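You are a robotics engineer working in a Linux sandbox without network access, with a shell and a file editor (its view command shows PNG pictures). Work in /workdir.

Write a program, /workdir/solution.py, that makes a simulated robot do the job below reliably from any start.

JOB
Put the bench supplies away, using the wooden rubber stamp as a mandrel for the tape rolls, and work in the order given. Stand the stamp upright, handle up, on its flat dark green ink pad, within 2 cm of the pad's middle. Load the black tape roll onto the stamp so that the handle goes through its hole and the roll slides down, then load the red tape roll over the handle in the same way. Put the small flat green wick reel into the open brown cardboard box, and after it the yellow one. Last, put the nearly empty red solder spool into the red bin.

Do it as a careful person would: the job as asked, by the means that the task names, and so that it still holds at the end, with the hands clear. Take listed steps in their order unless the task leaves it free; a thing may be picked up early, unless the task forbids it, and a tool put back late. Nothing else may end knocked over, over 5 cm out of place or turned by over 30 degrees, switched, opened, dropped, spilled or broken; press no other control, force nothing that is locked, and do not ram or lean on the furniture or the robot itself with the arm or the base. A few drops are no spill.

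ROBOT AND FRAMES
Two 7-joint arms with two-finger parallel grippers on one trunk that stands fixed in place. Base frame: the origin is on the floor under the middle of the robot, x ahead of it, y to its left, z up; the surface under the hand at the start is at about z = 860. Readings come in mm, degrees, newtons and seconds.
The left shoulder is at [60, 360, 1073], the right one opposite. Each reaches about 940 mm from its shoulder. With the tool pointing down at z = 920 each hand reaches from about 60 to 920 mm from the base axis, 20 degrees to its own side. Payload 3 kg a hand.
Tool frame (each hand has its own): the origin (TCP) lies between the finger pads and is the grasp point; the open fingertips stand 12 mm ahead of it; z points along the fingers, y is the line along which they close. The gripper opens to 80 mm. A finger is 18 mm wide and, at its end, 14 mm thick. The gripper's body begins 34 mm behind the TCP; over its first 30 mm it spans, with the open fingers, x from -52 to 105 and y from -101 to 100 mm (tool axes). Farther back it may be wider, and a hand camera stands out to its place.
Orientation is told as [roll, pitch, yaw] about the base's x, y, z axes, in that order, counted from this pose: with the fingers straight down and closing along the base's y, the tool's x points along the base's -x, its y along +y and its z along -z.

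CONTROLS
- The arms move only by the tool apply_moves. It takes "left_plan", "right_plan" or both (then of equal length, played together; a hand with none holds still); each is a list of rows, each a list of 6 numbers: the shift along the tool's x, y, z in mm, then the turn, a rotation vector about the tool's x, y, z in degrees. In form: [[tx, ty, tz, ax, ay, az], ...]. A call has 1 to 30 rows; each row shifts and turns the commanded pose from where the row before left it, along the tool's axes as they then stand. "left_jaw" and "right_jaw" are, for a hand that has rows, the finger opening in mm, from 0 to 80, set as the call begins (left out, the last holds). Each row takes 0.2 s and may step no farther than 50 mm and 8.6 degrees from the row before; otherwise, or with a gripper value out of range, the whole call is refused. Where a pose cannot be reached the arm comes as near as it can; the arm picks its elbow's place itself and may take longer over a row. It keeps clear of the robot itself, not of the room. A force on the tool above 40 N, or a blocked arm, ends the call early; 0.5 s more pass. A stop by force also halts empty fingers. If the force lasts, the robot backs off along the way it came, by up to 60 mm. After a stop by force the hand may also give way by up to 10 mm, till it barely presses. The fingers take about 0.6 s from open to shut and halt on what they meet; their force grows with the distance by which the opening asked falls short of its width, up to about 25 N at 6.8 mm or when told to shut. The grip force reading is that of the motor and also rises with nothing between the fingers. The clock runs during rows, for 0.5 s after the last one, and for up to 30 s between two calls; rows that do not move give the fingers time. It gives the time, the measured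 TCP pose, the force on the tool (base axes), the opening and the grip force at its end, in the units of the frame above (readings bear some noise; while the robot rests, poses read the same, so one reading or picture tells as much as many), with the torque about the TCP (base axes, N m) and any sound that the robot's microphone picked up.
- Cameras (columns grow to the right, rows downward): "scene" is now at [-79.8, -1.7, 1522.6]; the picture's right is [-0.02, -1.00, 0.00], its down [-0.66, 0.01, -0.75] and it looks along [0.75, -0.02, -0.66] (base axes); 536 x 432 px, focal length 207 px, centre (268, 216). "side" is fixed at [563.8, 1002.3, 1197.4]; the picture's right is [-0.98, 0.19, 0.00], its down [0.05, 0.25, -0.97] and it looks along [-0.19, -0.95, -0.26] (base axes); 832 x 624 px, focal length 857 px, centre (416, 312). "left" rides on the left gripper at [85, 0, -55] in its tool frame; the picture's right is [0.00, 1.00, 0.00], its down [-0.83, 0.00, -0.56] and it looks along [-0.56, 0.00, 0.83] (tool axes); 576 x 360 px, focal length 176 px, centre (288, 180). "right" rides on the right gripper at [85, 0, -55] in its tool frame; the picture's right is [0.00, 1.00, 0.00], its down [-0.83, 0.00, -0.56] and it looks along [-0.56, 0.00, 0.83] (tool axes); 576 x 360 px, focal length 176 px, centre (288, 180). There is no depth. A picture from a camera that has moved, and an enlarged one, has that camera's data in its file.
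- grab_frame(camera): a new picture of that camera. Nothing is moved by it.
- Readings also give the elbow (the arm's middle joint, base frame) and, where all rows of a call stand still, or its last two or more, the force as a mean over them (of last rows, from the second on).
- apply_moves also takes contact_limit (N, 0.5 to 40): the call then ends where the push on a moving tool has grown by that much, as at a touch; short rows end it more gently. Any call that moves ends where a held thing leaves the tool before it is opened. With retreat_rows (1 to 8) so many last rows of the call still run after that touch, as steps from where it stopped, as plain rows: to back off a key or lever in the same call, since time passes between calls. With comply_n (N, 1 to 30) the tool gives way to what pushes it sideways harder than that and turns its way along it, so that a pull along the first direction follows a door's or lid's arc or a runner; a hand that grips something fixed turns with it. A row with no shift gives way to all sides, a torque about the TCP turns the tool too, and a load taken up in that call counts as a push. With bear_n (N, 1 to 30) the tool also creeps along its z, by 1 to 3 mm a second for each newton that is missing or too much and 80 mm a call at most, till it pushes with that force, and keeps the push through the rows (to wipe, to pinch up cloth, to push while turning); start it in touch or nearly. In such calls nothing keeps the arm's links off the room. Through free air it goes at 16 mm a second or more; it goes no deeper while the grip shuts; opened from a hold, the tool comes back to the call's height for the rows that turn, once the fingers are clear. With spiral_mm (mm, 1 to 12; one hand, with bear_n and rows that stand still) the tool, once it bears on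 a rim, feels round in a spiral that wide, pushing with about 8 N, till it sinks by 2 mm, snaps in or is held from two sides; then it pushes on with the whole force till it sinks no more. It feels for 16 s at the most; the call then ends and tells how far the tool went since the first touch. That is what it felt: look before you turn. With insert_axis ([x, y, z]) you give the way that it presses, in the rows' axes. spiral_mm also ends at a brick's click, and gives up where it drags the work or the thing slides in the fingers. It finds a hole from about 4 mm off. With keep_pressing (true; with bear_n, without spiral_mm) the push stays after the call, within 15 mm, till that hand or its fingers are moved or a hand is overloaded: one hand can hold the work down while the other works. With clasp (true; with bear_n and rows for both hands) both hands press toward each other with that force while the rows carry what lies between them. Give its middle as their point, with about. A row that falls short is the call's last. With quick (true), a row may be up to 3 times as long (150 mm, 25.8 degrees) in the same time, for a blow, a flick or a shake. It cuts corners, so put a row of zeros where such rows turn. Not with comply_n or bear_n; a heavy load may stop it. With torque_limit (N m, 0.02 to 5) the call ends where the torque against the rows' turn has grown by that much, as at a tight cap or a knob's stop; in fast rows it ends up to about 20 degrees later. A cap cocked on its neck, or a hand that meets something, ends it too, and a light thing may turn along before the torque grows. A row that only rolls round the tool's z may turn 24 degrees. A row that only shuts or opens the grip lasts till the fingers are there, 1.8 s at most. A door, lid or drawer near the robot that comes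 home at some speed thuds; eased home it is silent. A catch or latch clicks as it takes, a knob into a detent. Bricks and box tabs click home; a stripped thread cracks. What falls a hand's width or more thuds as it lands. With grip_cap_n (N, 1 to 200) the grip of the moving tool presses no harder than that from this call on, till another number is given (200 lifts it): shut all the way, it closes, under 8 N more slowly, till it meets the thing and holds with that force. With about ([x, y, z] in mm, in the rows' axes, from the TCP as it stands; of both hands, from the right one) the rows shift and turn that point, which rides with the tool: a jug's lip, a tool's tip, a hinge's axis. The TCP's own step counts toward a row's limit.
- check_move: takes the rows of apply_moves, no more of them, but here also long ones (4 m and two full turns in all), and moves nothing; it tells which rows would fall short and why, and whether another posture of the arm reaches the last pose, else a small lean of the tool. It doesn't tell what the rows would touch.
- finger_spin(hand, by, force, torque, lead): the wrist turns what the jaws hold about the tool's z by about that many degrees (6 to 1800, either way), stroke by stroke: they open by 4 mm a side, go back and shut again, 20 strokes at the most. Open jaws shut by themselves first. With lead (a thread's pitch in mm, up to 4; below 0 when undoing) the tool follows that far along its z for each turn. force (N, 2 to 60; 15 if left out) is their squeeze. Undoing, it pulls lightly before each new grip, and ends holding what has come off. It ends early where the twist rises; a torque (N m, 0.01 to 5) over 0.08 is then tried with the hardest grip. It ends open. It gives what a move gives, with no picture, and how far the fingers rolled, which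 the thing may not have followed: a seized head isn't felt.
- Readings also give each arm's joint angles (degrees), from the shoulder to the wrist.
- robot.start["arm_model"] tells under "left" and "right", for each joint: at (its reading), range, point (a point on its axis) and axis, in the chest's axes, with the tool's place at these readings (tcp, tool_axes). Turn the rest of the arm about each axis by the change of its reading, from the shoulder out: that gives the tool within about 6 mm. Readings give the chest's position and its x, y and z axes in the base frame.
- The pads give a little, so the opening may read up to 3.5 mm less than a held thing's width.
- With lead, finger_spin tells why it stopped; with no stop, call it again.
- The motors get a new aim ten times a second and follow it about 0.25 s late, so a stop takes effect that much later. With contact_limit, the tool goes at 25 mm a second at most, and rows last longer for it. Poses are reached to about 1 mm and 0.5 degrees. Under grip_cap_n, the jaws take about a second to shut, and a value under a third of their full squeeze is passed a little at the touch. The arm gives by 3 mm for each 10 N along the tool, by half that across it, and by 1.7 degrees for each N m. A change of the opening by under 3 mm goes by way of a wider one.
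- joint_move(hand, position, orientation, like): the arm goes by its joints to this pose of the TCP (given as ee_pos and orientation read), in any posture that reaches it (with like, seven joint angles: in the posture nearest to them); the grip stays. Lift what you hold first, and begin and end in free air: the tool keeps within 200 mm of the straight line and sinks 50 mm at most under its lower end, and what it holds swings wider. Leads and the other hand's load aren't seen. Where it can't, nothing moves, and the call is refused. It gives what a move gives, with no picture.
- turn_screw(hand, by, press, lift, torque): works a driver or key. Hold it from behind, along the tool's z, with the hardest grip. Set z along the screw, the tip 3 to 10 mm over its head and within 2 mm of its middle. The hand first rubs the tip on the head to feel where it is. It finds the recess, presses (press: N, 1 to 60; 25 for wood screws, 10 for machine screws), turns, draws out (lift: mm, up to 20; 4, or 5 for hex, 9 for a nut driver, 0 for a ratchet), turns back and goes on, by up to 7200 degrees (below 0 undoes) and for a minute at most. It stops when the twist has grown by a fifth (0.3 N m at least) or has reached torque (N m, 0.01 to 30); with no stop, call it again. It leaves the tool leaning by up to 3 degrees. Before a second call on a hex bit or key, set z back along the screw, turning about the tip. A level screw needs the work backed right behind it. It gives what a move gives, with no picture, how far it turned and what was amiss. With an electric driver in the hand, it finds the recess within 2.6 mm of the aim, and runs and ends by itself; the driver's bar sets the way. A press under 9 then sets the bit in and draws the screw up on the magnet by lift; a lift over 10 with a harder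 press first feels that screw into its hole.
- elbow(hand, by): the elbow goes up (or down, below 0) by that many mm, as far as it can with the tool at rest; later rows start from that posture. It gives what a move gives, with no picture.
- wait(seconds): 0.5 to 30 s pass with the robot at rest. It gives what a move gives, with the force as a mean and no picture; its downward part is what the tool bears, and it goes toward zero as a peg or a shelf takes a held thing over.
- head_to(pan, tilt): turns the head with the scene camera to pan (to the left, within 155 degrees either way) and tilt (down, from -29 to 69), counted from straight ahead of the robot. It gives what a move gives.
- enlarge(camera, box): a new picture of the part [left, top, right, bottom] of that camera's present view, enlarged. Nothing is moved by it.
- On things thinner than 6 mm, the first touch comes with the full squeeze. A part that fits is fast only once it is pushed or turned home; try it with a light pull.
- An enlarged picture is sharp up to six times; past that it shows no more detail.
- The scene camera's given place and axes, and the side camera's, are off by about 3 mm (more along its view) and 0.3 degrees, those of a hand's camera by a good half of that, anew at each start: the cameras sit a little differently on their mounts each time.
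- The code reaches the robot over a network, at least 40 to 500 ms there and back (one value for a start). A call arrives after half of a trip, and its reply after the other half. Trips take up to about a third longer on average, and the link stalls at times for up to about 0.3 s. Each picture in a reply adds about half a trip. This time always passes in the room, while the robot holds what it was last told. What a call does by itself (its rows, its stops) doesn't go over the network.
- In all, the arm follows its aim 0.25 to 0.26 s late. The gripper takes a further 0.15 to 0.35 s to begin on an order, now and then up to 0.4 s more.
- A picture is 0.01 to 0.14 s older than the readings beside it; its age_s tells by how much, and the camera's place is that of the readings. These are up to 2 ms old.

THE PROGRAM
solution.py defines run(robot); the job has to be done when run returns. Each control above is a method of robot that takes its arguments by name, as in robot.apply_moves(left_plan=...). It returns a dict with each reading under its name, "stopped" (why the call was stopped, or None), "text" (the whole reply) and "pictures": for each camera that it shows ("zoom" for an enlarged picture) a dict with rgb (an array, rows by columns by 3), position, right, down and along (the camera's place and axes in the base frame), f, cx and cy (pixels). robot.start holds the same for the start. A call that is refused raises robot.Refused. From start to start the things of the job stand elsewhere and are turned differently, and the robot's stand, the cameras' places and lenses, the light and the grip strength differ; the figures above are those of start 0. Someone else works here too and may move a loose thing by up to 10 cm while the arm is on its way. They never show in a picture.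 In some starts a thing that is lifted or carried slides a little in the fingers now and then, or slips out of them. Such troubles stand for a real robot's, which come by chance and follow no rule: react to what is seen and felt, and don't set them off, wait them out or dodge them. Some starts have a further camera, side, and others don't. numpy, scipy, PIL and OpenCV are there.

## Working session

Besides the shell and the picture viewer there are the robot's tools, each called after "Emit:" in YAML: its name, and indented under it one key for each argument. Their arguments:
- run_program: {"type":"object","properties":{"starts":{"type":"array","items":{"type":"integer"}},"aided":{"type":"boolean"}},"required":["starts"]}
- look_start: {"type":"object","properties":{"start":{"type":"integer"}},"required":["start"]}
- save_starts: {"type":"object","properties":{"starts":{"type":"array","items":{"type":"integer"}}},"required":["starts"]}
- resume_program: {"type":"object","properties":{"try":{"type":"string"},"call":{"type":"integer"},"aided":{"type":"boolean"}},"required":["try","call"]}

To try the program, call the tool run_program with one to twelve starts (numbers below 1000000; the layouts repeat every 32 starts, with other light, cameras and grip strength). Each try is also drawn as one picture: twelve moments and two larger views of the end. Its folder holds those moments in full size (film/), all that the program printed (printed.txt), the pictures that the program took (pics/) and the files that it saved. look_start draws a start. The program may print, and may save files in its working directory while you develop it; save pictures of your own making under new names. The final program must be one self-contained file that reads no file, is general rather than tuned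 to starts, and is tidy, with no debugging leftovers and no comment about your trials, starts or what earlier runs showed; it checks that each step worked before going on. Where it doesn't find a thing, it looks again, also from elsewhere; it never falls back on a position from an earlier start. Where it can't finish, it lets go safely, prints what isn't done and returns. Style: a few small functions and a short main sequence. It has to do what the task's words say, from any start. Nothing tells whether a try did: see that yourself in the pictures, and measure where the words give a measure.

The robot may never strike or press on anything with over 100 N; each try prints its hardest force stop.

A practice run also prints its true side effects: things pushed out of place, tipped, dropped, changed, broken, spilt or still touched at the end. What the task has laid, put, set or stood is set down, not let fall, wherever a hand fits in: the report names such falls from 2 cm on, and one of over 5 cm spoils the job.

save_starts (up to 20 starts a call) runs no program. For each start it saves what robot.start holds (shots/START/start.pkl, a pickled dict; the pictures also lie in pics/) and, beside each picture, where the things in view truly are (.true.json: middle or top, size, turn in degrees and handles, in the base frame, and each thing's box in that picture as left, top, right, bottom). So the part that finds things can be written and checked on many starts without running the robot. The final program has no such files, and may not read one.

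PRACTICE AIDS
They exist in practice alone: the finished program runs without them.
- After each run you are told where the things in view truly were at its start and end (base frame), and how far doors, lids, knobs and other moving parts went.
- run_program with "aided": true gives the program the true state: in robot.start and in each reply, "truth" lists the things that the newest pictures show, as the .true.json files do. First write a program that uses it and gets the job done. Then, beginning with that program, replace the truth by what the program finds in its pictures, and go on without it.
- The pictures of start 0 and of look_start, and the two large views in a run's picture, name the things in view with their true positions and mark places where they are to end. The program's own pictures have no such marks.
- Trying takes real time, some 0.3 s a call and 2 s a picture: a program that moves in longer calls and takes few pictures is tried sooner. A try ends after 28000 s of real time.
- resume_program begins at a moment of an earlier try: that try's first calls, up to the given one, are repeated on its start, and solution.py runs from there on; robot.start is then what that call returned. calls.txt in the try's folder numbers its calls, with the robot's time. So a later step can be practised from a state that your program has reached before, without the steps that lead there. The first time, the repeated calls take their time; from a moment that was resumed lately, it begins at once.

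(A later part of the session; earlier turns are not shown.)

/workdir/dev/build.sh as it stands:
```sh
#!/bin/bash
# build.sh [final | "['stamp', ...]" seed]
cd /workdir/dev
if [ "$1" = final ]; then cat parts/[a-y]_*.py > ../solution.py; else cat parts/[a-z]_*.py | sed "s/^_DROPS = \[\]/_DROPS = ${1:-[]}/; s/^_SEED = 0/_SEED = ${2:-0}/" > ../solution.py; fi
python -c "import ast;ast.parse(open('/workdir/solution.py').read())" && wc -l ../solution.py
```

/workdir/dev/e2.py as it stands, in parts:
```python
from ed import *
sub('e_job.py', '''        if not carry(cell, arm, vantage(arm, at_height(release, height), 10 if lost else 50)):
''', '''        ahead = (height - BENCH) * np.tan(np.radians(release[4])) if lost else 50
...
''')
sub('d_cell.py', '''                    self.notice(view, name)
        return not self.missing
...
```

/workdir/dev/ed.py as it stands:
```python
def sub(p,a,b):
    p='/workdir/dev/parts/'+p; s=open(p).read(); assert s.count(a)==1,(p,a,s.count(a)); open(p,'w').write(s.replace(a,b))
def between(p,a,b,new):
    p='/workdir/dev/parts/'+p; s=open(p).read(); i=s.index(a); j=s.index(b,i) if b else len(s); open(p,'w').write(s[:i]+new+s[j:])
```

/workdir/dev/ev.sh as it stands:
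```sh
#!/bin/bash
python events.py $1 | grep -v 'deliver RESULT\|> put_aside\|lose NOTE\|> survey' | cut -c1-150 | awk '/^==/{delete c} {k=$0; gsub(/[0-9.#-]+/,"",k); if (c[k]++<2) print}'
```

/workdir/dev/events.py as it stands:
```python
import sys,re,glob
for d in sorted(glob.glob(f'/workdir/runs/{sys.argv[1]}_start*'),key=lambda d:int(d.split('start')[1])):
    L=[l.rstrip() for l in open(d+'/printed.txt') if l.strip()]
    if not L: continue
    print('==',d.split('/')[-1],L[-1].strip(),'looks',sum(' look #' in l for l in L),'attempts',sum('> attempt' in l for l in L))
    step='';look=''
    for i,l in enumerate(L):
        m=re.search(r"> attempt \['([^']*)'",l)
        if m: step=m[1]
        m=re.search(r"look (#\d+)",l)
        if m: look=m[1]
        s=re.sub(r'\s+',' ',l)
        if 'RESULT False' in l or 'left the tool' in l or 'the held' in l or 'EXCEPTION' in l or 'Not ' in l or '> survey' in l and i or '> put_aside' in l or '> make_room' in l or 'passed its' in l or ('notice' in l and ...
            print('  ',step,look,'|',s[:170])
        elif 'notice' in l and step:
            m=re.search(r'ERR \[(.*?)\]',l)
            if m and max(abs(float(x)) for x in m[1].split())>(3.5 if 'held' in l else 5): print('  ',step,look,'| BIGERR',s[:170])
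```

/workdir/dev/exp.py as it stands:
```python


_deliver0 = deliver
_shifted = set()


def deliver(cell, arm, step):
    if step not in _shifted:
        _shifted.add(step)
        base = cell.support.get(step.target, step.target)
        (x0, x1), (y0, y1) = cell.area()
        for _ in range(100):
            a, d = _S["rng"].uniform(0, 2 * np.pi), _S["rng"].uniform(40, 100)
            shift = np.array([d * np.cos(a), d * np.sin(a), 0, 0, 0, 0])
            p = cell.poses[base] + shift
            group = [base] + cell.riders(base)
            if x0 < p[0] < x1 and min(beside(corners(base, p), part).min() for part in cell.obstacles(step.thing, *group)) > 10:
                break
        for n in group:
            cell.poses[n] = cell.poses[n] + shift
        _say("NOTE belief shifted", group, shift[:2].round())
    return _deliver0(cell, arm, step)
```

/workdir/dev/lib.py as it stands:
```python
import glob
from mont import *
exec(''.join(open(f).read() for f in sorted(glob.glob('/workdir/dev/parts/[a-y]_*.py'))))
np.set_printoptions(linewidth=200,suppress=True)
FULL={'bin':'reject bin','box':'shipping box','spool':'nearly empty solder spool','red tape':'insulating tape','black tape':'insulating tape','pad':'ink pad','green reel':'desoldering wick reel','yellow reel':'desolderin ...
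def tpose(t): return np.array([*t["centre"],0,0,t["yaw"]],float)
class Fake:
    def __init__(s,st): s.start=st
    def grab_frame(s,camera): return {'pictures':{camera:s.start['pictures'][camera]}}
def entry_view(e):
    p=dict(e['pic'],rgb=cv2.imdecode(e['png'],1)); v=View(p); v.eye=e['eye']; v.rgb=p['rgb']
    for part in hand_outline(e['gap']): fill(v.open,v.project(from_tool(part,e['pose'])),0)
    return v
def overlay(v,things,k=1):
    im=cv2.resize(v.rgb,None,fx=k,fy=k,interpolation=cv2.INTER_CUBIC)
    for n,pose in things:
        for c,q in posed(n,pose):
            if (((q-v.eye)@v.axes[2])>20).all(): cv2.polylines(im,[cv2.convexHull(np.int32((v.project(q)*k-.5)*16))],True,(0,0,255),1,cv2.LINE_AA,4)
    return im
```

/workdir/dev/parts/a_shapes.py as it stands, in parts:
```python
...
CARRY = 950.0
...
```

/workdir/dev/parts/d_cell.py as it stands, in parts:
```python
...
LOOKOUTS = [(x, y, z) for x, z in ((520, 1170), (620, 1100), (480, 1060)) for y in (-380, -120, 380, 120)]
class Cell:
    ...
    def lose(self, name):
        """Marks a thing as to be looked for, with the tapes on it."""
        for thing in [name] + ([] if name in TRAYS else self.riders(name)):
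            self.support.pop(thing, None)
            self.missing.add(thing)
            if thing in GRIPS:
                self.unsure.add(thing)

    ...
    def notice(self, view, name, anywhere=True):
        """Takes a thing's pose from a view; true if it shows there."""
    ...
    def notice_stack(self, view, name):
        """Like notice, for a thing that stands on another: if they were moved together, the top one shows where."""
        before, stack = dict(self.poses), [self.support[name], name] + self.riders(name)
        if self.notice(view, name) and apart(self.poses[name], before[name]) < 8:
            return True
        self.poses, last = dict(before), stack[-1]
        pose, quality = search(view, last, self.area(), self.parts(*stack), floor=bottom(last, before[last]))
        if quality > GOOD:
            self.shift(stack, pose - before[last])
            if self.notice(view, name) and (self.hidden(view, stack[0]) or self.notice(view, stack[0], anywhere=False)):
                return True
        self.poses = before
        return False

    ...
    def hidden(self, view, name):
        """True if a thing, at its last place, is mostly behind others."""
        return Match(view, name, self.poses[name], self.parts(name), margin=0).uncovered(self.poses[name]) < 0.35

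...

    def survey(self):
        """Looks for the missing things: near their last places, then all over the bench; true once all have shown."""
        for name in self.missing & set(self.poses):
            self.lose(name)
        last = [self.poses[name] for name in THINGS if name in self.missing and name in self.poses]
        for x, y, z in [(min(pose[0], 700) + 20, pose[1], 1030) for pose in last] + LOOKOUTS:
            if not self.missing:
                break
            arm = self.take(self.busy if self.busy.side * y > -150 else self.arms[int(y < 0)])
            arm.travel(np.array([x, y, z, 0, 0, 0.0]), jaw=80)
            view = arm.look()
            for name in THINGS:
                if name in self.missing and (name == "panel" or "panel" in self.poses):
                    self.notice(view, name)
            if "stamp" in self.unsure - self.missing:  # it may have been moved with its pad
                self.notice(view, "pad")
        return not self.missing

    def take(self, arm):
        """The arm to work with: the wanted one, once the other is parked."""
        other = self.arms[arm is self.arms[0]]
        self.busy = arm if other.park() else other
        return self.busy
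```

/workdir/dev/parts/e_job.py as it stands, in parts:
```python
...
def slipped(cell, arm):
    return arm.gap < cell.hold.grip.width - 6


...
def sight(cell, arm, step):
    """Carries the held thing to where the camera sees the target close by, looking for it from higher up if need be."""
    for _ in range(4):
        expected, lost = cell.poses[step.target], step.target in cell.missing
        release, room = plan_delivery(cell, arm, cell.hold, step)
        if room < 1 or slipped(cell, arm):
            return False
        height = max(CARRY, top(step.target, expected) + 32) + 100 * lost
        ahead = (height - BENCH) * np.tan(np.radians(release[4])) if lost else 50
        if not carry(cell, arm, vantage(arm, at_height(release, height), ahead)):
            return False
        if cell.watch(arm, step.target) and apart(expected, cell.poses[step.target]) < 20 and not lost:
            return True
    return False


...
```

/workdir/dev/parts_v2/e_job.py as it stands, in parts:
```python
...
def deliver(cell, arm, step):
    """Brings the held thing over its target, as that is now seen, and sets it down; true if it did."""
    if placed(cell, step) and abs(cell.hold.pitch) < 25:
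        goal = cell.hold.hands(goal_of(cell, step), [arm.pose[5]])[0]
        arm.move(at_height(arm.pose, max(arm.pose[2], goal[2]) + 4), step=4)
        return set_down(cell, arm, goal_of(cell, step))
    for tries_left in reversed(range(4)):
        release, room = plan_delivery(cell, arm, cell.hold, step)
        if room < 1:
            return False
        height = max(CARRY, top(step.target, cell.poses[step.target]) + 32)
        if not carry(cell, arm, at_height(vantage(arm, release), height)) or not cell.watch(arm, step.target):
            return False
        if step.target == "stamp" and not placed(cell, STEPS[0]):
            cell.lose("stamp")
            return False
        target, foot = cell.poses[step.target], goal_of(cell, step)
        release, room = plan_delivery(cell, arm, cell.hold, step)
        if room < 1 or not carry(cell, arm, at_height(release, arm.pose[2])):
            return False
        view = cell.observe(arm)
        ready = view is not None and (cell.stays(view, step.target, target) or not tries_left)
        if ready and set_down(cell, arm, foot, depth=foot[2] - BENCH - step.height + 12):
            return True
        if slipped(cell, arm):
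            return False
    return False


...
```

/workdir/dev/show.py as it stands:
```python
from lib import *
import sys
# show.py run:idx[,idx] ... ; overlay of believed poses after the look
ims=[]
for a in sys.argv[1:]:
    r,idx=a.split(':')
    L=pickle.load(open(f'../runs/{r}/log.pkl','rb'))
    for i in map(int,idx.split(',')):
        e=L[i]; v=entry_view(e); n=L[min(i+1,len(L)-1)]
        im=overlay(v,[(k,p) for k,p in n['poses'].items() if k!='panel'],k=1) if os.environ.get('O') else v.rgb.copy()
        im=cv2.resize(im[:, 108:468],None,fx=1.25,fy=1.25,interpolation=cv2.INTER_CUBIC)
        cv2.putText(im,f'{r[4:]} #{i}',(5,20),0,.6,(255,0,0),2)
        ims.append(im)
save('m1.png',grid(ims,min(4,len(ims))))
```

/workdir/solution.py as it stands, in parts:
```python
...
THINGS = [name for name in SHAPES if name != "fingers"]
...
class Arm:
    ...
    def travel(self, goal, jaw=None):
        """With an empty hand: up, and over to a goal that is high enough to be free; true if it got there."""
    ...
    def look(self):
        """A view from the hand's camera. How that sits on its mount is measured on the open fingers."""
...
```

```bash
cd /workdir/dev; ./ev.sh 025 | cut -c1-170 | awk '/025_start161/,0' | head -40;  awk '/#21 /,/#34 /' ../runs/025_start161/printed.txt | grep -v '^$' | grep -v plan_grasp | grep -v " move " | cut -c1-170 | head -70
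```

```text
== 025_start161 336.5  END cpu 120 looks 64 attempts 14
   stamp #3 |  25.3 NOTE belief shifted ['pad'] [-30. 41.]
   black tape #12 |  62.2 NOTE belief shifted ['pad', 'stamp'] [-44. -47.]
   black tape #13 |  66.5 notice stamp False q 0.00 [632.8 31.6 900.5 0. 0. 89.2] ERR [-42.2 -47.4 0.5] tilt 0/0
   red tape #20 |  97.7 NOTE belief shifted ['pad', 'stamp', 'black tape'] [-72. -16.]
   red tape #21 |  101.8 notice stamp False q 0.00 [603.6 61.8 900.5 0. 0. 80. ] ERR [-71.4 -17.2 0.5] tilt 0/0
   red tape #21 |  101.8 notice stamp False q 0.00 [676.1 76.8 900.5 0. 0. 80. ] ERR [ 1.1 -2.2 0.5] tilt 0/0
   red tape #21 |  101.8 notice_stack stamp RESULT False
   red tape #22 |  106.3 notice stamp False q 0.00 [603.6 61.8 900.5 0. 0. 80. ] ERR [-71.4 -17.2 0.5] tilt 0/0
   red tape #22 |  106.3 notice stamp False q 0.00 [675.2 77.2 900.5 0. 0. 80. ] ERR [ 0.2 -1.8 0.5] tilt 0/0
   red tape #22 |  106.3 notice_stack stamp RESULT False
   red tape #26 | BIGERR  127.9 notice black tape True q 0.74 [ 686.6 79.9 869.5 0. 0. -164.1] ERR [ 12.6 1.9 -23.5] tilt 0/0
   red tape #26 | BIGERR  127.9 notice stamp True q 0.88 [691.4 83.3 900.5 132.5 33.8 121.8] ERR [16.4 4.3 0.5] tilt 124/0
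   red tape #26 |  127.9 notice pad False q 0.00 [605.1 61.4 865.2 0. 0. 61.5] ERR [-70.9 -16.6 0.2] tilt 0/0
   stamp #26 |  127.9 pick RESULT False ['stamp']
   stamp #26 |  127.9 > make_room ['stamp']
   stamp #27 | BIGERR  143.7 notice stamp True q 0.77 [ 678.4 70.2 876.2 180. 79. -144.5] ERR [ 3.4 -8.8 -23.8] tilt 101/0
   stamp #27 |  143.7 notice pad False q 0.00 [605.1 61.4 865.2 0. 0. 61.5] ERR [-70.9 -16.6 0.2] tilt 0/0
   stamp #28 | BIGERR  148.2 notice stamp True q 0.69 [ 669.3 84.2 880.2 -159.5 18.9 -60.9] ERR [ -5.7 5.2 -19.8] tilt 152/0
   stamp #29 | BIGERR  148.2 notice stamp True q 0.69 [ 670.2 84.8 880.2 -158.6 19.1 -69. ] ERR [ -4.8 5.8 -19.8] tilt 152/0
   stamp #29 |  148.2 pick RESULT False ['stamp']
   stamp #29 |  148.2 > make_room ['stamp']
   stamp #30 |  152.7 notice pad False q 0.00 [605.1 61.4 865.2 0. 0. 61.5] ERR [-70.9 -16.6 0.2] tilt 0/0
   stamp #34 | BIGERR  168.2 notice stamp True q 0.78 [ 691.8 76.7 881.8 -174.5 38.8 -144. ] ERR [ 16.8 -2.3 -18.2] tilt 141/0
   stamp #36 | BIGERR  176.3 notice stamp True q 0.66 [665.6 71.7 876.2 180. 79. -93.1] ERR [ -9.4 -7.3 -23.8] tilt 101/0
   stamp #37 | BIGERR  176.3 notice stamp True q 0.77 [669.2 80.9 895.8 13.2 7.6 104.7] ERR [-5.8 1.9 -4.2] tilt 15/0
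   stamp #38 | BIGERR  176.3 notice stamp True q 0.70 [668.6 80.8 893.2 13.4 7.8 114. ] ERR [-6.4 1.8 -6.8] tilt 15/0
   stamp #39 | BIGERR  203.8 notice black tape True q 0.73 [683.6 73.7 869.5 0. 0. 158.7] ERR [ 9.6 -4.3 -23.5] tilt 0/0
   stamp #45 | BIGERR  246.5 notice stamp True q 0.91 [680.7 78.4 890. 0. -0. 87.4] ERR [ 5.7 -0.6 -10. ] tilt 0/0
   stamp #46 | BIGERR  251.3 notice stamp True q 0.91 [682.4 76.4 890. 0. -0. 91.3] ERR [ 7.4 -2.6 -10. ] tilt 0/0
   black tape #63 | Not done: red tape to stamp
   black tape #63 | Not done: green reel to box
   black tape #63 | Not done: yellow reel to box
   black tape #63 | Not done: spool to bin
 101.8      look #21 left mount [0.2 1.1 1.9] n=5 call 65
 101.8      notice_held red tape True q 0.94 off [-0.1 -0.   5.9] pitch -0.1 ERR [-0.   0.7  0.1] tilt 0/0
 101.8      notice stamp False q 0.00 [603.6  61.8 900.5   0.    0.   80. ] ERR [-71.4 -17.2   0.5] tilt 0/0
 101.8      search black tape q 0.93
 101.8      notice stamp False q 0.00 [676.1  76.8 900.5   0.    0.   80. ] ERR [ 1.1 -2.2  0.5] tilt 0/0
 101.8      notice_stack stamp RESULT False
 106.3      look #22 left mount [0.2 1.1 1.9] n=5 call 68
 106.3      notice_held red tape True q 0.96 off [-0.4  0.   6.1] pitch -0.5 ERR [-0.1 -0.2  0.7] tilt 0/1
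 106.3      notice stamp False q 0.00 [603.6  61.8 900.5   0.    0.   80. ] ERR [-71.4 -17.2   0.5] tilt 0/0
 106.3      search black tape q 0.88
 106.3      notice stamp False q 0.00 [675.2  77.2 900.5   0.    0.   80. ] ERR [ 0.2 -1.8  0.5] tilt 0/0
 106.3      notice_stack stamp RESULT False
 108.4      look #23 left mount [0.2 1.1 1.9] n=5 call 70
 108.4      notice_held red tape True q 0.96 off [-0.9  0.   6.1] pitch -0.4 ERR [ 0.4 -0.1  0.6] tilt 0/0
 108.4      notice stamp False q 0.00 [603.6  61.8 900.5   0.    0.   80. ] ERR [-71.4 -17.2   0.5] tilt 0/0
 108.4      search black tape q 0.89
 108.4      notice stamp False q 0.00 [675.   77.4 900.5   0.    0.   80. ] ERR [ 0.  -1.6  0.5] tilt 0/0
 108.4      notice_stack stamp RESULT False
 110.3      look #24 left mount [0.2 1.1 1.9] n=5 call 72
 110.3      notice_held red tape True q 0.94 off [-0.3 -0.   6.2] pitch -0.6 ERR [-0.8  0.3  0.3] tilt 0/1
 110.3      notice stamp False q 0.00 [603.6  61.8 900.5   0.    0.   80. ] ERR [-71.4 -17.2   0.5] tilt 0/0
 110.3      search black tape q 0.90
 110.3      notice stamp False q 0.00 [675.6  77.2 900.5   0.    0.   80. ] ERR [ 0.6 -1.8  0.5] tilt 0/0
 110.3      notice_stack stamp RESULT False
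 110.3    deliver RESULT False ['red tape']
 110.3    > put_aside []
 114.2      look #25 left mount [0.2 1.1 1.9] n=5 call 74
 114.2      notice_held red tape True q 0.96 off [-1.4  0.   7. ] pitch 0.2 ERR [1.2 0.1 0.2] tilt 1/1
 114.2      > set_down []
 124.0      set_down RESULT True []
 124.0    put_aside RESULT None []
 124.0  attempt RESULT None ['red tape']
 124.0  > survey ['stamp']
 124.0  lose NOTE stamp
 127.9  look #26 left mount [0.2 1.  1.9] n=6 call 81
 127.9  search black tape q 0.74
 127.9  notice black tape True q 0.74 [ 686.6   79.9  869.5    0.     0.  -164.1] ERR [ 12.6   1.9 -23.5] tilt 0/0
 127.9  search stamp q 0.88
 127.9  notice stamp True q 0.88 [691.4  83.3 900.5 132.5  33.8 121.8] ERR [16.4  4.3  0.5] tilt 124/0
 127.9  search pad q 0.00
 127.9  notice pad False q 0.00 [605.1  61.4 865.2   0.    0.   61.5] ERR [-70.9 -16.6   0.2] tilt 0/0
 127.9  survey RESULT True
 127.9  > attempt ['stamp']
 127.9    > pick ['stamp']
 127.9    pick RESULT False ['stamp']
 127.9    > make_room ['stamp']
 127.9    make_room RESULT None ['stamp']
 127.9    lose NOTE stamp
 127.9  attempt RESULT None ['stamp']
 127.9  > survey ['stamp']
 127.9  lose NOTE stamp
 143.7  look #27 left mount [0.2 1.  1.9] n=7 call 84
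 143.7  search stamp q 0.77
 143.7  notice stamp True q 0.77 [ 678.4   70.2  876.2  180.    79.  -144.5] ERR [  3.4  -8.8 -23.8] tilt 101/0
 143.7  search pad q 0.00
 143.7  notice pad False q 0.00 [605.1  61.4 865.2   0.    0.   61.5] ERR [-70.9 -16.6   0.2] tilt 0/0
 143.7  survey RESULT True
 143.7  > attempt ['stamp']
 143.7    > pick ['stamp']
 148.2      look #28 left mount [0.2 1.  1.9] n=7 call 86
 148.2      notice stamp True q 0.69 [ 669.3   84.2  880.2 -159.5   18.9  -60.9] ERR [ -5.7   5.2 -19.8] tilt 152/0
 148.2      look #29 left mount [0.2 1.  1.9] n=7 call 87
 148.2      notice stamp True q 0.69 [ 670.2   84.8  880.2 -158.6   19.1  -69. ] ERR [ -4.8   5.8 -19.8] tilt 152/0
 148.2    pick RESULT False ['stamp']
 148.2    > make_room ['stamp']
 148.2    make_room RESULT None ['stamp']
 148.2    lose NOTE stamp
 148.2  attempt RESULT None ['stamp']
 148.2  > survey ['stamp']
 148.2  lose NOTE stamp
```

```bash
cd /workdir/dev; python show.py 025_start161:19,21,22,26; cp m1.png m2.png; O=1 python show.py 025_start161:19,21,22,26; python -c "
import cv2,numpy as np
cv2.imwrite('m3.png',np.vstack([cv2.imread('m2.png'),cv2.imread('m1.png')]))"
```

```text
(no output)
```

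View /workdir/dev/m3.png

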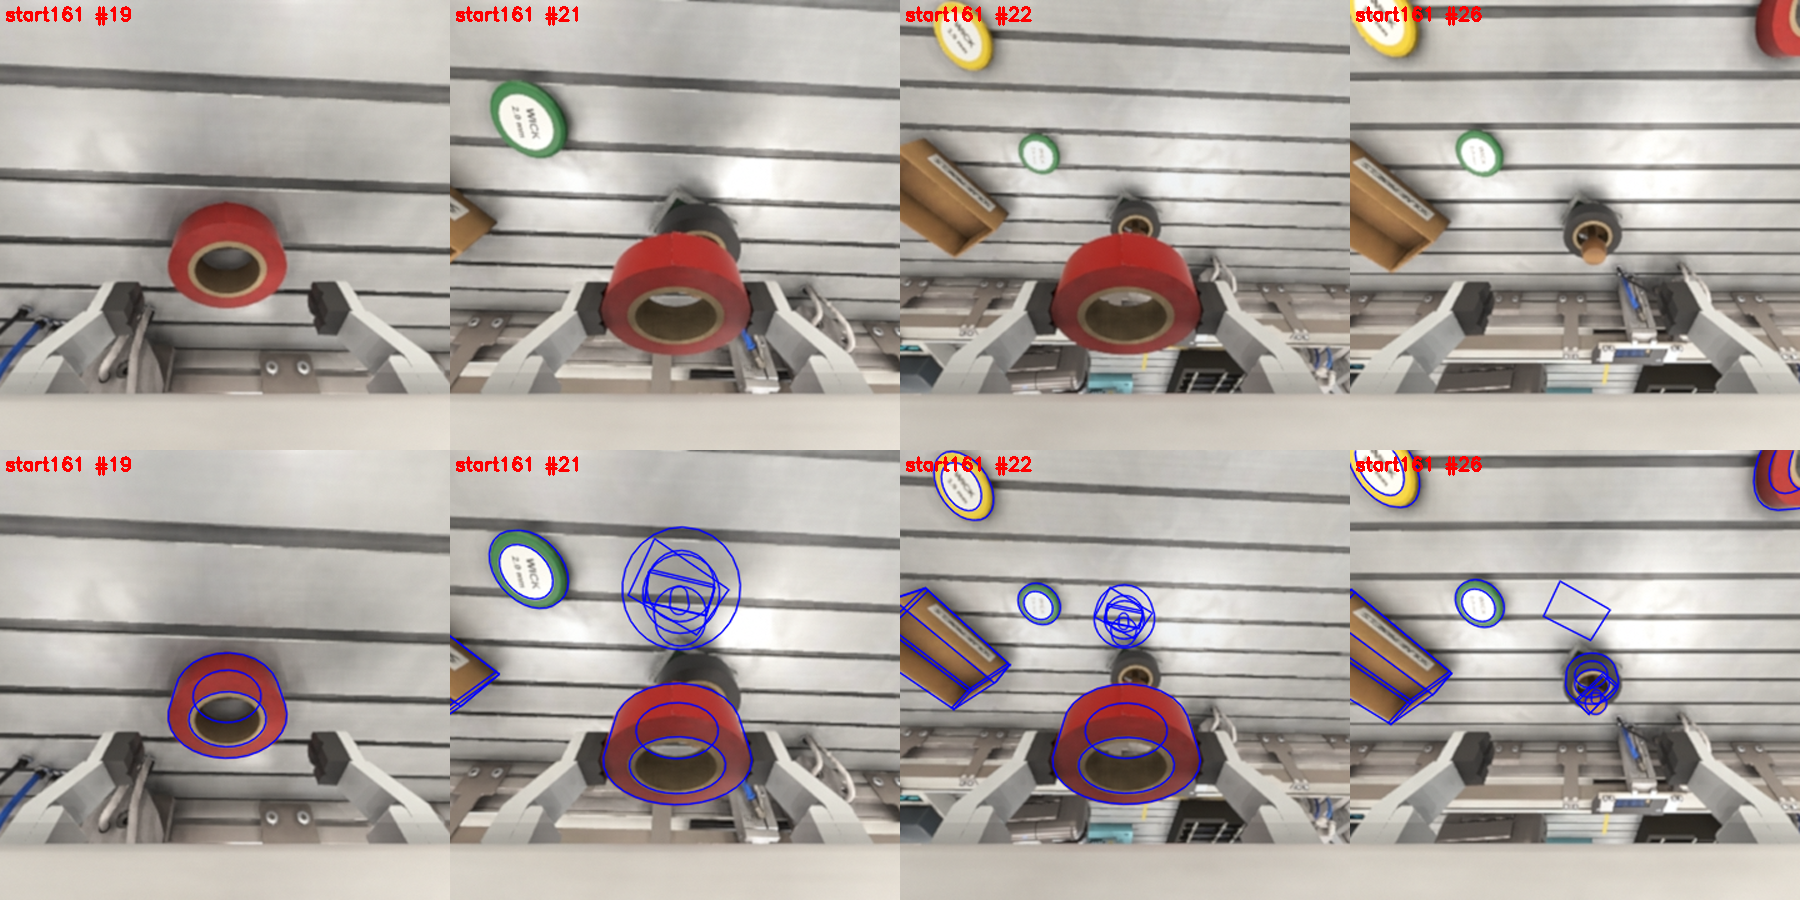

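```bash
cd /workdir/dev; cat > e3.py <<'EOF'
from ed import *
sub('d_cell.py', '''            if self.notice(view, name) and (self.hidden(view, stack[0]) or self.notice(view, stack[0], anywhere=False)):
                return True
''', '''            if all(self.hidden(view, thing) or self.notice(view, thing, anywhere=False) for thing in stack):
                self.missing.discard(name)
                return True
''')
between('d_cell.py', '    def survey(self):', '    def take(', '''    def find_missing(self, view):
        """Looks for the missing things in a view. One that isn't where it rested may lie anywhere, in any way."""
        for name in self.missing & set(self.poses):
            if not (name in self.support and self.notice_stack(view, name)):
                self.lose(name)
        for name in THINGS:
            if name in self.missing and (name == "panel" or "panel" in self.poses):
                self.notice(view, name)

    def survey(self):
        """Looks for the missing things: near their last places, then all over the bench; true once all have shown."""
        last = [self.poses[name] for name in reversed(THINGS) if name in self.missing and name in self.poses]
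        for x, y, z in [(min(pose[0], 700) + 20, pose[1], 1030) for pose in last] + LOOKOUTS:
            if not self.missing:
                break
            arm = self.take(self.busy if self.busy.side * y > -150 else self.arms[int(y < 0)])
            arm.travel(np.array([x, y, z, 0, 0, 0.0]), jaw=80)
            self.find_missing(arm.look())
        return not self.missing

''')
EOF
python e3.py; ./build.sh; cat exp.py >> ../solution.py; awk 'length>120' parts/[a-y]*
```

```text
1140 ../solution.py
```

Emit:
run_program:
  starts: [161,180,165,172]
  aided: true

```text
start 161: the program ran to its end; ended at 245 s after 163 calls; force stops 0; side effects: none; picture: runs/026_start161/film.png
truly, at the start (base frame, mm): rubber stamp middle [698.0, -29.0, 890.0], turned -63.0 degrees; ink pad middle [676.0, 78.0, 865.0], turned -118.0 degrees; insulating tape middle [581.0, 230.0, 869.0], turned 132.0 degrees; insulating tape middle [695.0, 265.0, 869.0], turned -86.0 degrees; desoldering wick reel middle [598.0, -35.0, 864.0], turned -4.0 degrees; shipping box middle [657.0, -161.0, 880.0], turned -145.0 degrees; desoldering wick reel middle [497.0, -82.0, 864.0], turned 31.0 degrees; nearly empty solder spool middle [476.0, -257.0, 881.0], turned -149.0 degrees; reject bin middle [561.0, -464.0, 877.0], turned -160.0 degrees; hold-down bar middle [808.0, 141.0, 944.0], slid to -0.1 (shut 0.0, open 14.0); belt switch middle [775.0, -395.0, 924.0], turned to 50.0 degrees (shut 0.0, open 100.0); stopper switch middle [775.0, -450.0, 924.0], turned to 0.0 degrees (shut 0.0, open 90.0); solar panel middle [872.0, 143.0, 918.0], turned -90.0 degrees; soldering pallet middle [872.0, 143.0, 914.0], turned -90.0 degrees; clamp switch middle [775.0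, -505.0, 924.0], turned to 0.0 degrees (shut 0.0, open 90.0)
truly, at the end (base frame, mm): rubber stamp middle [676.0, 78.0, 900.0], turned -93.0 degrees; ink pad middle [676.0, 78.0, 865.0], turned -119.0 degrees; insulating tape middle [674.0, 77.0, 893.0], turned 133.0 degrees; insulating tape middle [678.0, 77.0, 912.0], turned -106.0 degrees; desoldering wick reel middle [655.0, -161.0, 868.0], turned -117.0 degrees; shipping box middle [657.0, -161.0, 880.0], turned -145.0 degrees; desoldering wick reel middle [657.0, -162.0, 877.0], turned 21.0 degrees; nearly empty solder spool middle [560.0, -464.0, 885.0], turned -175.0 degrees; reject bin middle [561.0, -464.0, 877.0], turned -160.0 degrees; clamp switch middle [775.0, -505.0, 924.0], turned to 0.0 degrees (shut 0.0, open 90.0); stopper switch middle [775.0, -450.0, 924.0], turned to 0.0 degrees (shut 0.0, open 90.0); belt switch middle [775.0, -395.0, 924.0], turned to 50.0 degrees (shut 0.0, open 100.0); reset button middle [775.0, -560.0, 917.0], slid to -0.0 (shut 0.0, open 4.0); main switch middle [775.0, -615.0, 923.0], turned to 90.0 degrees (shut 0.0, open 90.0)
truly, parts that move: hold-down bar slides from 0 (shut) to 14 (open) mm: -0.1 at the start, -0.1 to -0.1 on the way, -0.1 at the end; belt switch turns from 0 (shut) to 100 (open) degrees: 50 at the start, 50 to 50 on the way, 50 at the end; stopper switch turns from 0 (shut) to 90 (open) degrees: 0 at the start, 0 to 0 on the way, 0 at the end; clamp switch turns from 0 (shut) to 90 (open) degrees: 0 at the start, 0 to 0 on the way, 0 at the end; main switch turns from 0 (shut) to 90 (open) degrees: 90 at the start, 90 to 90 on the way, 90 at the end; reset button slides from 0 (shut) to 4 (open) mm: -0 at the start, -0 to -0 on the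 way, -0 at the end; dross drawer slides from 0 (shut) to 42 (open) mm: 0 at the start, 0 to 0 on the way, 0 at the end; emergency stop button slides from 0 (shut) to 8 (open) mm: 0 at the start, 0 to 0 on the way, 0 at the end

start 180: the program ran to its end; ended at 249 s after 170 calls; force stops 0; side effects: none; picture: runs/026_start180/film.png
truly, at the start (base frame, mm): rubber stamp middle [475.0, -101.0, 890.0], turned -96.0 degrees; ink pad middle [698.0, -69.0, 865.0], turned -122.0 degrees; insulating tape middle [683.0, 288.0, 869.0], turned 178.0 degrees; insulating tape middle [598.0, 396.0, 869.0], turned -177.0 degrees; desoldering wick reel middle [567.0, -232.0, 864.0], turned -164.0 degrees; shipping box middle [684.0, -196.0, 880.0], turned 27.0 degrees; desoldering wick reel middle [463.0, 87.0, 864.0], turned -59.0 degrees; nearly empty solder spool middle [480.0, -391.0, 881.0], turned -60.0 degrees; reject bin middle [545.0, -548.0, 877.0], turned -39.0 degrees; hold-down bar middle [808.0, 191.0, 944.0], slid to -0.1 (shut 0.0, open 14.0); stopper rod middle [821.0, 256.0, 917.0], slid to -0.0 (shut 0.0, open 28.0); solar panel middle [872.0, 193.0, 918.0], turned -90.0 degrees; soldering pallet middle [872.0, 193.0, 914.0], turned -90.0 degrees; belt switch middle [775.0, -345.0, 924.0], turned to 50.0 degrees (shut 0.0, open 100.0)
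truly, at the end (base frame, mm): rubber stamp middle [697.0, -70.0, 900.0], turned -96.0 degrees; ink pad middle [698.0, -69.0, 865.0], turned -122.0 degrees; insulating tape middle [696.0, -70.0, 893.0], turned -79.0 degrees; insulating tape middle [699.0, -69.0, 912.0], turned -162.0 degrees; desoldering wick reel middle [682.0, -195.0, 868.0], turned 157.0 degrees; shipping box middle [684.0, -196.0, 880.0], turned 27.0 degrees; desoldering wick reel middle [685.0, -197.0, 877.0], turned -88.0 degrees; nearly empty solder spool middle [544.0, -549.0, 885.0], turned -5.0 degrees; reject bin middle [545.0, -548.0, 877.0], turned -39.0 degrees; clamp switch middle [775.0, -455.0, 924.0], turned to 0.0 degrees (shut 0.0, open 90.0); reset button middle [775.0, -510.0, 917.0], slid to -0.0 (shut 0.0, open 4.0); stopper switch middle [775.0, -400.0, 924.0], turned to 0.0 degrees (shut 0.0, open 90.0); main switch middle [775.0, -565.0, 923.0], turned to 90.0 degrees (shut 0.0, open 90.0); emergency stop button middle [775.0, -630.0, 939.0], slid to 0.0 (shut 0.0, open 8.0); belt switch middle [775.0, -345.0, 924.0], turned to 50.0 degrees (shut 0.0, open 100.0)
truly, parts that move: hold-down bar slides from 0 (shut) to 14 (open) mm: -0.1 at the start, -0.1 to -0.1 on the way, -0.1 at the end; stopper rod slides from 0 (shut) to 28 (open) mm: -0 at the start, -0 to -0 on the way, -0 at the end; belt switch turns from 0 (shut) to 100 (open) degrees: 50 at the start, 50 to 50 on the way, 50 at the end; stopper switch turns from 0 (shut) to 90 (open) degrees: 0 at the start, 0 to 0 on the way, 0 at the end; clamp switch turns from 0 (shut) to 90 (open) degrees: 0 at the start, 0 to 0 on the way, 0 at the end; reset button slides from 0 (shut) to 4 (open) mm: -0 at the start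, -0 to -0 on the way, -0 at the end; main switch turns from 0 (shut) to 90 (open) degrees: 90 at the start, 90 to 90 on the way, 90 at the end; emergency stop button slides from 0 (shut) to 8 (open) mm: 0 at the start, 0 to 0 on the way, 0 at the end

start 165: the program ran to its end; ended at 219 s after 149 calls; force stops 0; side effects: none; picture: runs/026_start165/film.png
truly, at the start (base frame, mm): rubber stamp middle [580.0, 276.0, 890.0], turned 149.0 degrees; ink pad middle [666.0, 85.0, 865.0], turned -14.0 degrees; insulating tape middle [723.0, 275.0, 869.0], turned -12.0 degrees; insulating tape middle [608.0, 362.0, 869.0], turned -83.0 degrees; desoldering wick reel middle [721.0, -5.0, 864.0], turned -179.0 degrees; shipping box middle [591.0, -170.0, 880.0], turned 115.0 degrees; desoldering wick reel middle [605.0, -3.0, 864.0], turned -34.0 degrees; nearly empty solder spool middle [509.0, -321.0, 881.0], turned 16.0 degrees; reject bin middle [664.0, -482.0, 877.0], turned -163.0 degrees; belt switch middle [825.0, -345.0, 924.0], turned to 50.0 degrees (shut 0.0, open 100.0); hold-down bar middle [858.0, 191.0, 944.0], slid to -0.1 (shut 0.0, open 14.0); stopper switch middle [825.0, -400.0, 924.0], turned to 0.0 degrees (shut 0.0, open 90.0)
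truly, at the end (base frame, mm): rubber stamp middle [666.0, 85.0, 900.0], turned 129.0 degrees; ink pad middle [666.0, 85.0, 865.0], turned -14.0 degrees; insulating tape middle [664.0, 84.0, 893.0], turned -9.0 degrees; insulating tape middle [667.0, 85.0, 912.0], turned -83.0 degrees; desoldering wick reel middle [591.0, -170.0, 868.0], turned -157.0 degrees; shipping box middle [591.0, -170.0, 880.0], turned 115.0 degrees; desoldering wick reel middle [593.0, -169.0, 877.0], turned -32.0 degrees; nearly empty solder spool middle [664.0, -482.0, 885.0], turned 77.0 degrees; reject bin middle [664.0, -482.0, 877.0], turned -163.0 degrees
truly, parts that move: belt switch turns from 0 (shut) to 100 (open) degrees: 50 at the start, 50 to 50 on the way, 50 at the end; hold-down bar slides from 0 (shut) to 14 (open) mm: -0.1 at the start, -0.1 to -0.1 on the way, -0.1 at the end; stopper switch turns from 0 (shut) to 90 (open) degrees: 0 at the start, 0 to 0 on the way, 0 at the end; clamp switch turns from 0 (shut) to 90 (open) degrees: 0 at the start, 0 to 0 on the way, 0 at the end; reset button slides from 0 (shut) to 4 (open) mm: -0 at the start, -0 to -0 on the way, -0 at the end; main switch turns from 0 (shut) to 90 (open) degrees: 90 at the start, 90 to 90 on the way, 90 at the end; spares cupboard door turns from 0 (shut) to 110 (open) degrees: 0 at the start, 0 to 0 on the way, 0 at the end; dross drawer slides from 0 (shut) to 42 (open) mm: 0 at the start, 0 to 0 on the way, 0 at the end

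start 172: the program ran to its end; ended at 514 s after 271 calls; force stops 0; side effects: none; picture: runs/026_start172/film.png
truly, at the start (base frame, mm): rubber stamp middle [403.0, -125.0, 890.0], turned 90.0 degrees; ink pad middle [635.0, 75.0, 865.0], turned 21.0 degrees; insulating tape middle [434.0, 297.0, 869.0], turned 63.0 degrees; insulating tape middle [433.0, 175.0, 869.0], turned -74.0 degrees; desoldering wick reel middle [503.0, 48.0, 864.0], turned -55.0 degrees; shipping box middle [634.0, -184.0, 880.0], turned -154.0 degrees; desoldering wick reel middle [411.0, 42.0, 864.0], turned -121.0 degrees; nearly empty solder spool middle [473.0, -158.0, 881.0], turned -65.0 degrees; reject bin middle [490.0, -405.0, 877.0], turned -173.0 degrees; belt switch middle [725.0, -345.0, 924.0], turned to 50.0 degrees (shut 0.0, open 100.0); stopper switch middle [725.0, -400.0, 924.0], turned to 0.0 degrees (shut 0.0, open 90.0); hold-down bar middle [758.0, 191.0, 944.0], slid to -0.1 (shut 0.0, open 14.0); clamp switch middle [725.0, -455.0, 924.0], turned to 0.0 degrees (shut 0.0, open 90.0); reset button middle [725.0, -510.0, 917.0], slid to -0.0 (shut 0.0, open 4.0); solar panel middle [822.0, 193.0, 918.0], turned -90.0 degrees; soldering pallet middle [822.0, 193.0, 914.0], turned -90.0 degrees
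truly, at the end (base frame, mm): rubber stamp middle [638.0, -22.0, 890.0], turned 54.0 degrees; ink pad middle [635.0, 75.0, 865.0], turned 21.0 degrees; insulating tape middle [434.0, 297.0, 869.0], turned 63.0 degrees; insulating tape middle [433.0, 175.0, 869.0], turned -74.0 degrees; desoldering wick reel middle [503.0, 48.0, 864.0], turned -55.0 degrees; shipping box middle [634.0, -184.0, 880.0], turned -154.0 degrees; desoldering wick reel middle [411.0, 42.0, 864.0], turned -121.0 degrees; nearly empty solder spool middle [473.0, -158.0, 881.0], turned -65.0 degrees; reject bin middle [490.0, -405.0, 877.0], turned -173.0 degrees; clamp switch middle [725.0, -455.0, 924.0], turned to 0.0 degrees (shut 0.0, open 90.0); reset button middle [725.0, -510.0, 917.0], slid to -0.0 (shut 0.0, open 4.0); stopper switch middle [725.0, -400.0, 924.0], turned to 0.0 degrees (shut 0.0, open 90.0); main switch middle [725.0, -565.0, 923.0], turned to 90.0 degrees (shut 0.0, open 90.0); emergency stop button middle [725.0, -630.0, 939.0], slid to 0.0 (shut 0.0, open 8.0); belt switch middle [725.0, -345.0, 924.0], turned to 50.0 degrees (shut 0.0, open 100.0)
truly, parts that move: belt switch turns from 0 (shut) to 100 (open) degrees: 50 at the start, 50 to 50 on the way, 50 at the end; stopper switch turns from 0 (shut) to 90 (open) degrees: 0 at the start, 0 to 0 on the way, 0 at the end; hold-down bar slides from 0 (shut) to 14 (open) mm: -0.1 at the start, -0.1 to -0.1 on the way, -0.1 at the end; clamp switch turns from 0 (shut) to 90 (open) degrees: 0 at the start, 0 to 0 on the way, 0 at the end; reset button slides from 0 (shut) to 4 (open) mm: -0 at the start, -0 to -0 on the way, -0 at the end; main switch turns from 0 (shut) to 90 (open) degrees: 90 at the start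, 90 to 90 on the way, 90 at the end; emergency stop button slides from 0 (shut) to 8 (open) mm: 0 at the start, 0 to 0 on the way, 0 at the end; test button slides from 0 (shut) to 4 (open) mm: -0 at the start, -0 to -0 on the way, -0 at the end
```

```bash
cd /workdir/dev; awk '1;/#22 /{exit}' ../runs/026_start172/printed.txt | grep -v '^$' | grep -v " move \|search" | cut -c1-170 | sed -n '12,110p'
```

```text
   4.0  notice stamp True q 0.94 [ 402.6 -125.1  890.     0.    -0.    90. ] ERR [-0.4 -0.1  0. ] tilt 0/0
   8.4  look #1 right mount [-0.5 -0.5  0.7] n=2 call 5
   8.4  notice red tape True q 0.88 [432.8 174.6 869.5   0.    0.    0. ] ERR [-0.2 -0.4  0.5] tilt 0/0
   8.4  notice black tape True q 0.87 [433.5 295.7 869.5   0.    0.    0. ] ERR [-0.5 -1.3  0.5] tilt 0/0
   8.4  survey RESULT True
   8.4  > attempt ['stamp']
   8.4    plan_grasp l stamp [ 403. -125.  888.    0.    0.    0.] open 50 room 19.7 merit 32
   8.4    plan_grasp r stamp [ 403. -125.  888.    0.    0.   -1.] open 50 room 19.7 merit 32
  13.9    > pick ['stamp']
  13.9      plan_grasp l stamp [ 403. -125.  888.    0.    0.    0.] open 50 room 19.7 merit 32
  18.3      look #2 left mount [-0.2 -1.8 -0. ] n=1 call 9
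  18.3      notice stamp True q 0.95 [ 403.1 -125.   890.     0.    -0.    89.7] ERR [ 0.1 -0.   0. ] tilt 0/0
  18.3      plan_grasp l stamp [ 403. -125.  888.    0.    0.    0.] open 50 room 19.7 merit 32
  20.9      look #3 left mount [-0.2 -1.8 -0. ] n=1 call 11
  20.9      notice stamp True q 0.95 [ 403.2 -125.   890.     0.    -0.    90.7] ERR [0.2 0.  0. ] tilt 0/0
  20.9      plan_grasp l stamp [ 403. -125.  888.    0.    0.    0.] open 50 room 19.7 merit 32
  27.4      look #4 left mount [-0.2 -1.8 -0. ] n=1 call 15
  27.4      notice stamp True q 0.95 [ 403.4 -125.   890.     0.    -0.    89.7] ERR [0.4 0.  0. ] tilt 0/0
  32.5    pick RESULT True ['stamp']
  32.5    NOTE belief shifted ['pad'] [65. -2.]
  32.5    > deliver ['stamp']
  32.5    deliver RESULT False ['stamp']
  32.5    > put_aside []
  36.7      look #5 left mount [-0.2 -1.8 -0. ] n=1 call 19
  36.7      notice_held stamp True q 1.00 off [ 0.5  0.  -2.9] pitch -0.2 ERR [-0.  -0.4  0.1] tilt 0/0
  36.7      > set_down []
  48.4        look #6 left mount [-0.2 -1.8 -0. ] n=1 call 26
  48.4      set_down RESULT True []
  48.4    put_aside RESULT None []
  48.4  attempt RESULT None ['stamp']
  48.4  > attempt ['stamp']
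  48.4    plan_grasp l stamp [559. -44. 889.   0.  10.   0.] open 50 room 18.8 merit 19
  48.4    plan_grasp r stamp [559. -44. 889.   0.  10.   1.] open 50 room 18.8 merit 19
  48.4    > pick ['stamp']
  48.4      plan_grasp l stamp [559. -44. 889.   0.  10.   0.] open 50 room 18.8 merit 19
  55.8      look #7 left mount [-0.2 -1.8 -0.4] n=2 call 29
  55.8      notice stamp True q 0.94 [558.7 -43.3 890.    0.   -0.   89.9] ERR [-0.3 -0.3  0. ] tilt 0/0
  55.8      plan_grasp l stamp [559. -43. 889.   0.  10.   0.] open 50 room 18.8 merit 19
  60.0      look #8 left mount [-0.2 -1.8 -0.4] n=2 call 31
  60.0      notice stamp True q 0.95 [558.8 -43.4 890.    0.   -0.   90.2] ERR [-0.2 -0.4  0. ] tilt 0/0
  60.0      plan_grasp l stamp [559. -43. 889.   0.  10.   0.] open 50 room 18.8 merit 19
  69.1      look #9 left mount [-0.2 -1.8 -0.4] n=2 call 36
  69.1      notice stamp True q 0.96 [559.2 -43.5 890.    0.   -0.   91.5] ERR [ 0.2 -0.5  0. ] tilt 0/0
  74.2    pick RESULT True ['stamp']
  74.2    > deliver ['stamp']
  74.2    deliver RESULT False ['stamp']
  74.2    > put_aside []
  77.4      look #10 left mount [-0.2 -1.8 -0.4] n=2 call 40
  77.4      notice_held stamp True q 1.00 off [ 0.6  0.  -1.5] pitch 10.1 ERR [ 0.   0.3 -0.1] tilt 0/0
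  77.4      > set_down []
  84.8        look #11 left mount [-0.2 -1.8 -0.4] n=2 call 45
  84.8      set_down RESULT True []
  84.8    put_aside RESULT None []
  84.8  attempt RESULT None ['stamp']
  84.8  > attempt ['stamp']
  84.8    plan_grasp l stamp [618.  -3. 889.   0.  10. -18.] open 50 room 36.4 merit 19
  84.8    plan_grasp r stamp [618.  -3. 889.   0.  10. -14.] open 50 room 35.8 merit 19
  84.8    > pick ['stamp']
  84.8      plan_grasp l stamp [618.  -3. 889.   0.  10. -18.] open 50 room 36.4 merit 19
  92.5      look #12 left mount [-0.3 -1.8 -0. ] n=3 call 48
  92.5      notice stamp True q 0.95 [618.   -2.2 890.    0.   -0.   72. ] ERR [0.  0.8 0. ] tilt 0/0
  92.5      plan_grasp l stamp [618.  -2. 889.   0.  10. -18.] open 50 room 36.3 merit 19
  96.0      look #13 left mount [-0.3 -1.8 -0. ] n=3 call 50
  96.0      notice stamp True q 0.95 [618.5  -2.5 890.    0.   -0.   71.4] ERR [0.5 0.5 0. ] tilt 0/0
  96.0      plan_grasp l stamp [619.  -3. 889.   0.  10. -18.] open 50 room 36.0 merit 19
 103.5      look #14 left mount [-0.3 -1.8 -0. ] n=3 call 54
 103.5      notice stamp True q 0.96 [619.2  -2.7 890.    0.   -0.   71.8] ERR [1.2 0.3 0. ] tilt 0/0
 108.4    pick RESULT True ['stamp']
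 108.4    > deliver ['stamp']
 108.4    deliver RESULT False ['stamp']
 108.4    > put_aside []
 111.6      look #15 left mount [-0.3 -1.8 -0. ] n=3 call 58
 111.6      notice_held stamp True q 1.00 off [ 0.3 -0.  -0.8] pitch 9.9 ERR [0.3 0.2 0.1] tilt 0/0
 111.6      > set_down []
 120.7        look #16 left mount [-0.3 -1.8 -0. ] n=3 call 64
 120.7      set_down RESULT True []
 120.7    put_aside RESULT None []
 120.7  attempt RESULT None ['stamp']
 120.7  > attempt ['stamp']
 120.7    plan_grasp l stamp [639. -21. 889.   0.  10. -34.] open 50 room 30.5 merit 19
 120.7    plan_grasp r stamp [639. -21. 889.   0.  10.  -1.] open 50 room 18.8 merit 19
 120.7    > pick ['stamp']
 120.7      plan_grasp l stamp [639. -21. 889.   0.  10. -34.] open 50 room 30.5 merit 19
 128.2      look #17 left mount [-0.2 -1.8  0.1] n=4 call 67
 128.2      notice stamp True q 0.95 [638.9 -20.8 890.    0.   -0.   55.8] ERR [-0.1  0.2  0. ] tilt 0/0
 128.2      plan_grasp l stamp [639. -21. 889.   0.  10. -34.] open 50 room 31.3 merit 19
 131.7      look #18 left mount [-0.2 -1.8  0.1] n=4 call 69
 131.7      notice stamp True q 0.95 [639.  -20.4 890.    0.   -0.   56. ] ERR [0.  0.6 0. ] tilt 0/0
 131.7      plan_grasp l stamp [639. -20. 889.   0.  10. -34.] open 50 room 30.6 merit 19
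 138.1      look #19 left mount [-0.2 -1.8  0.1] n=4 call 72
 138.1      notice stamp True q 0.96 [639.7 -20.9 890.    0.   -0.   55.8] ERR [0.7 0.1 0. ] tilt 0/0
 143.0    pick RESULT True ['stamp']
 143.0    > deliver ['stamp']
 143.0    deliver RESULT False ['stamp']
 143.0    > put_aside []
 145.8      look #20 left mount [-0.2 -1.8  0.1] n=4 call 76
 145.8      notice_held stamp True q 1.00 off [-0.1  0.  -1.8] pitch 9.8 ERR [-0.3  0.4 -0.3] tilt 0/0
 145.8      > set_down []
 155.5        look #21 left mount [-0.2 -1.8  0.1] n=4 call 83
```

```bash
cd /workdir/dev; cat > e4.py <<'EOF'
from ed import *
sub('e_job.py', '''        if room < 1 or slipped(cell, arm):
            return False
        height = max(CARRY''', '''        if room < 1:
            cell.missing.add(step.target)
        if room < 1 or slipped(cell, arm):
            return False
        height = max(CARRY''')
EOF
python e4.py; ./build.sh; cp -r parts parts_v3
```

```text
1142 ../solution.py
```

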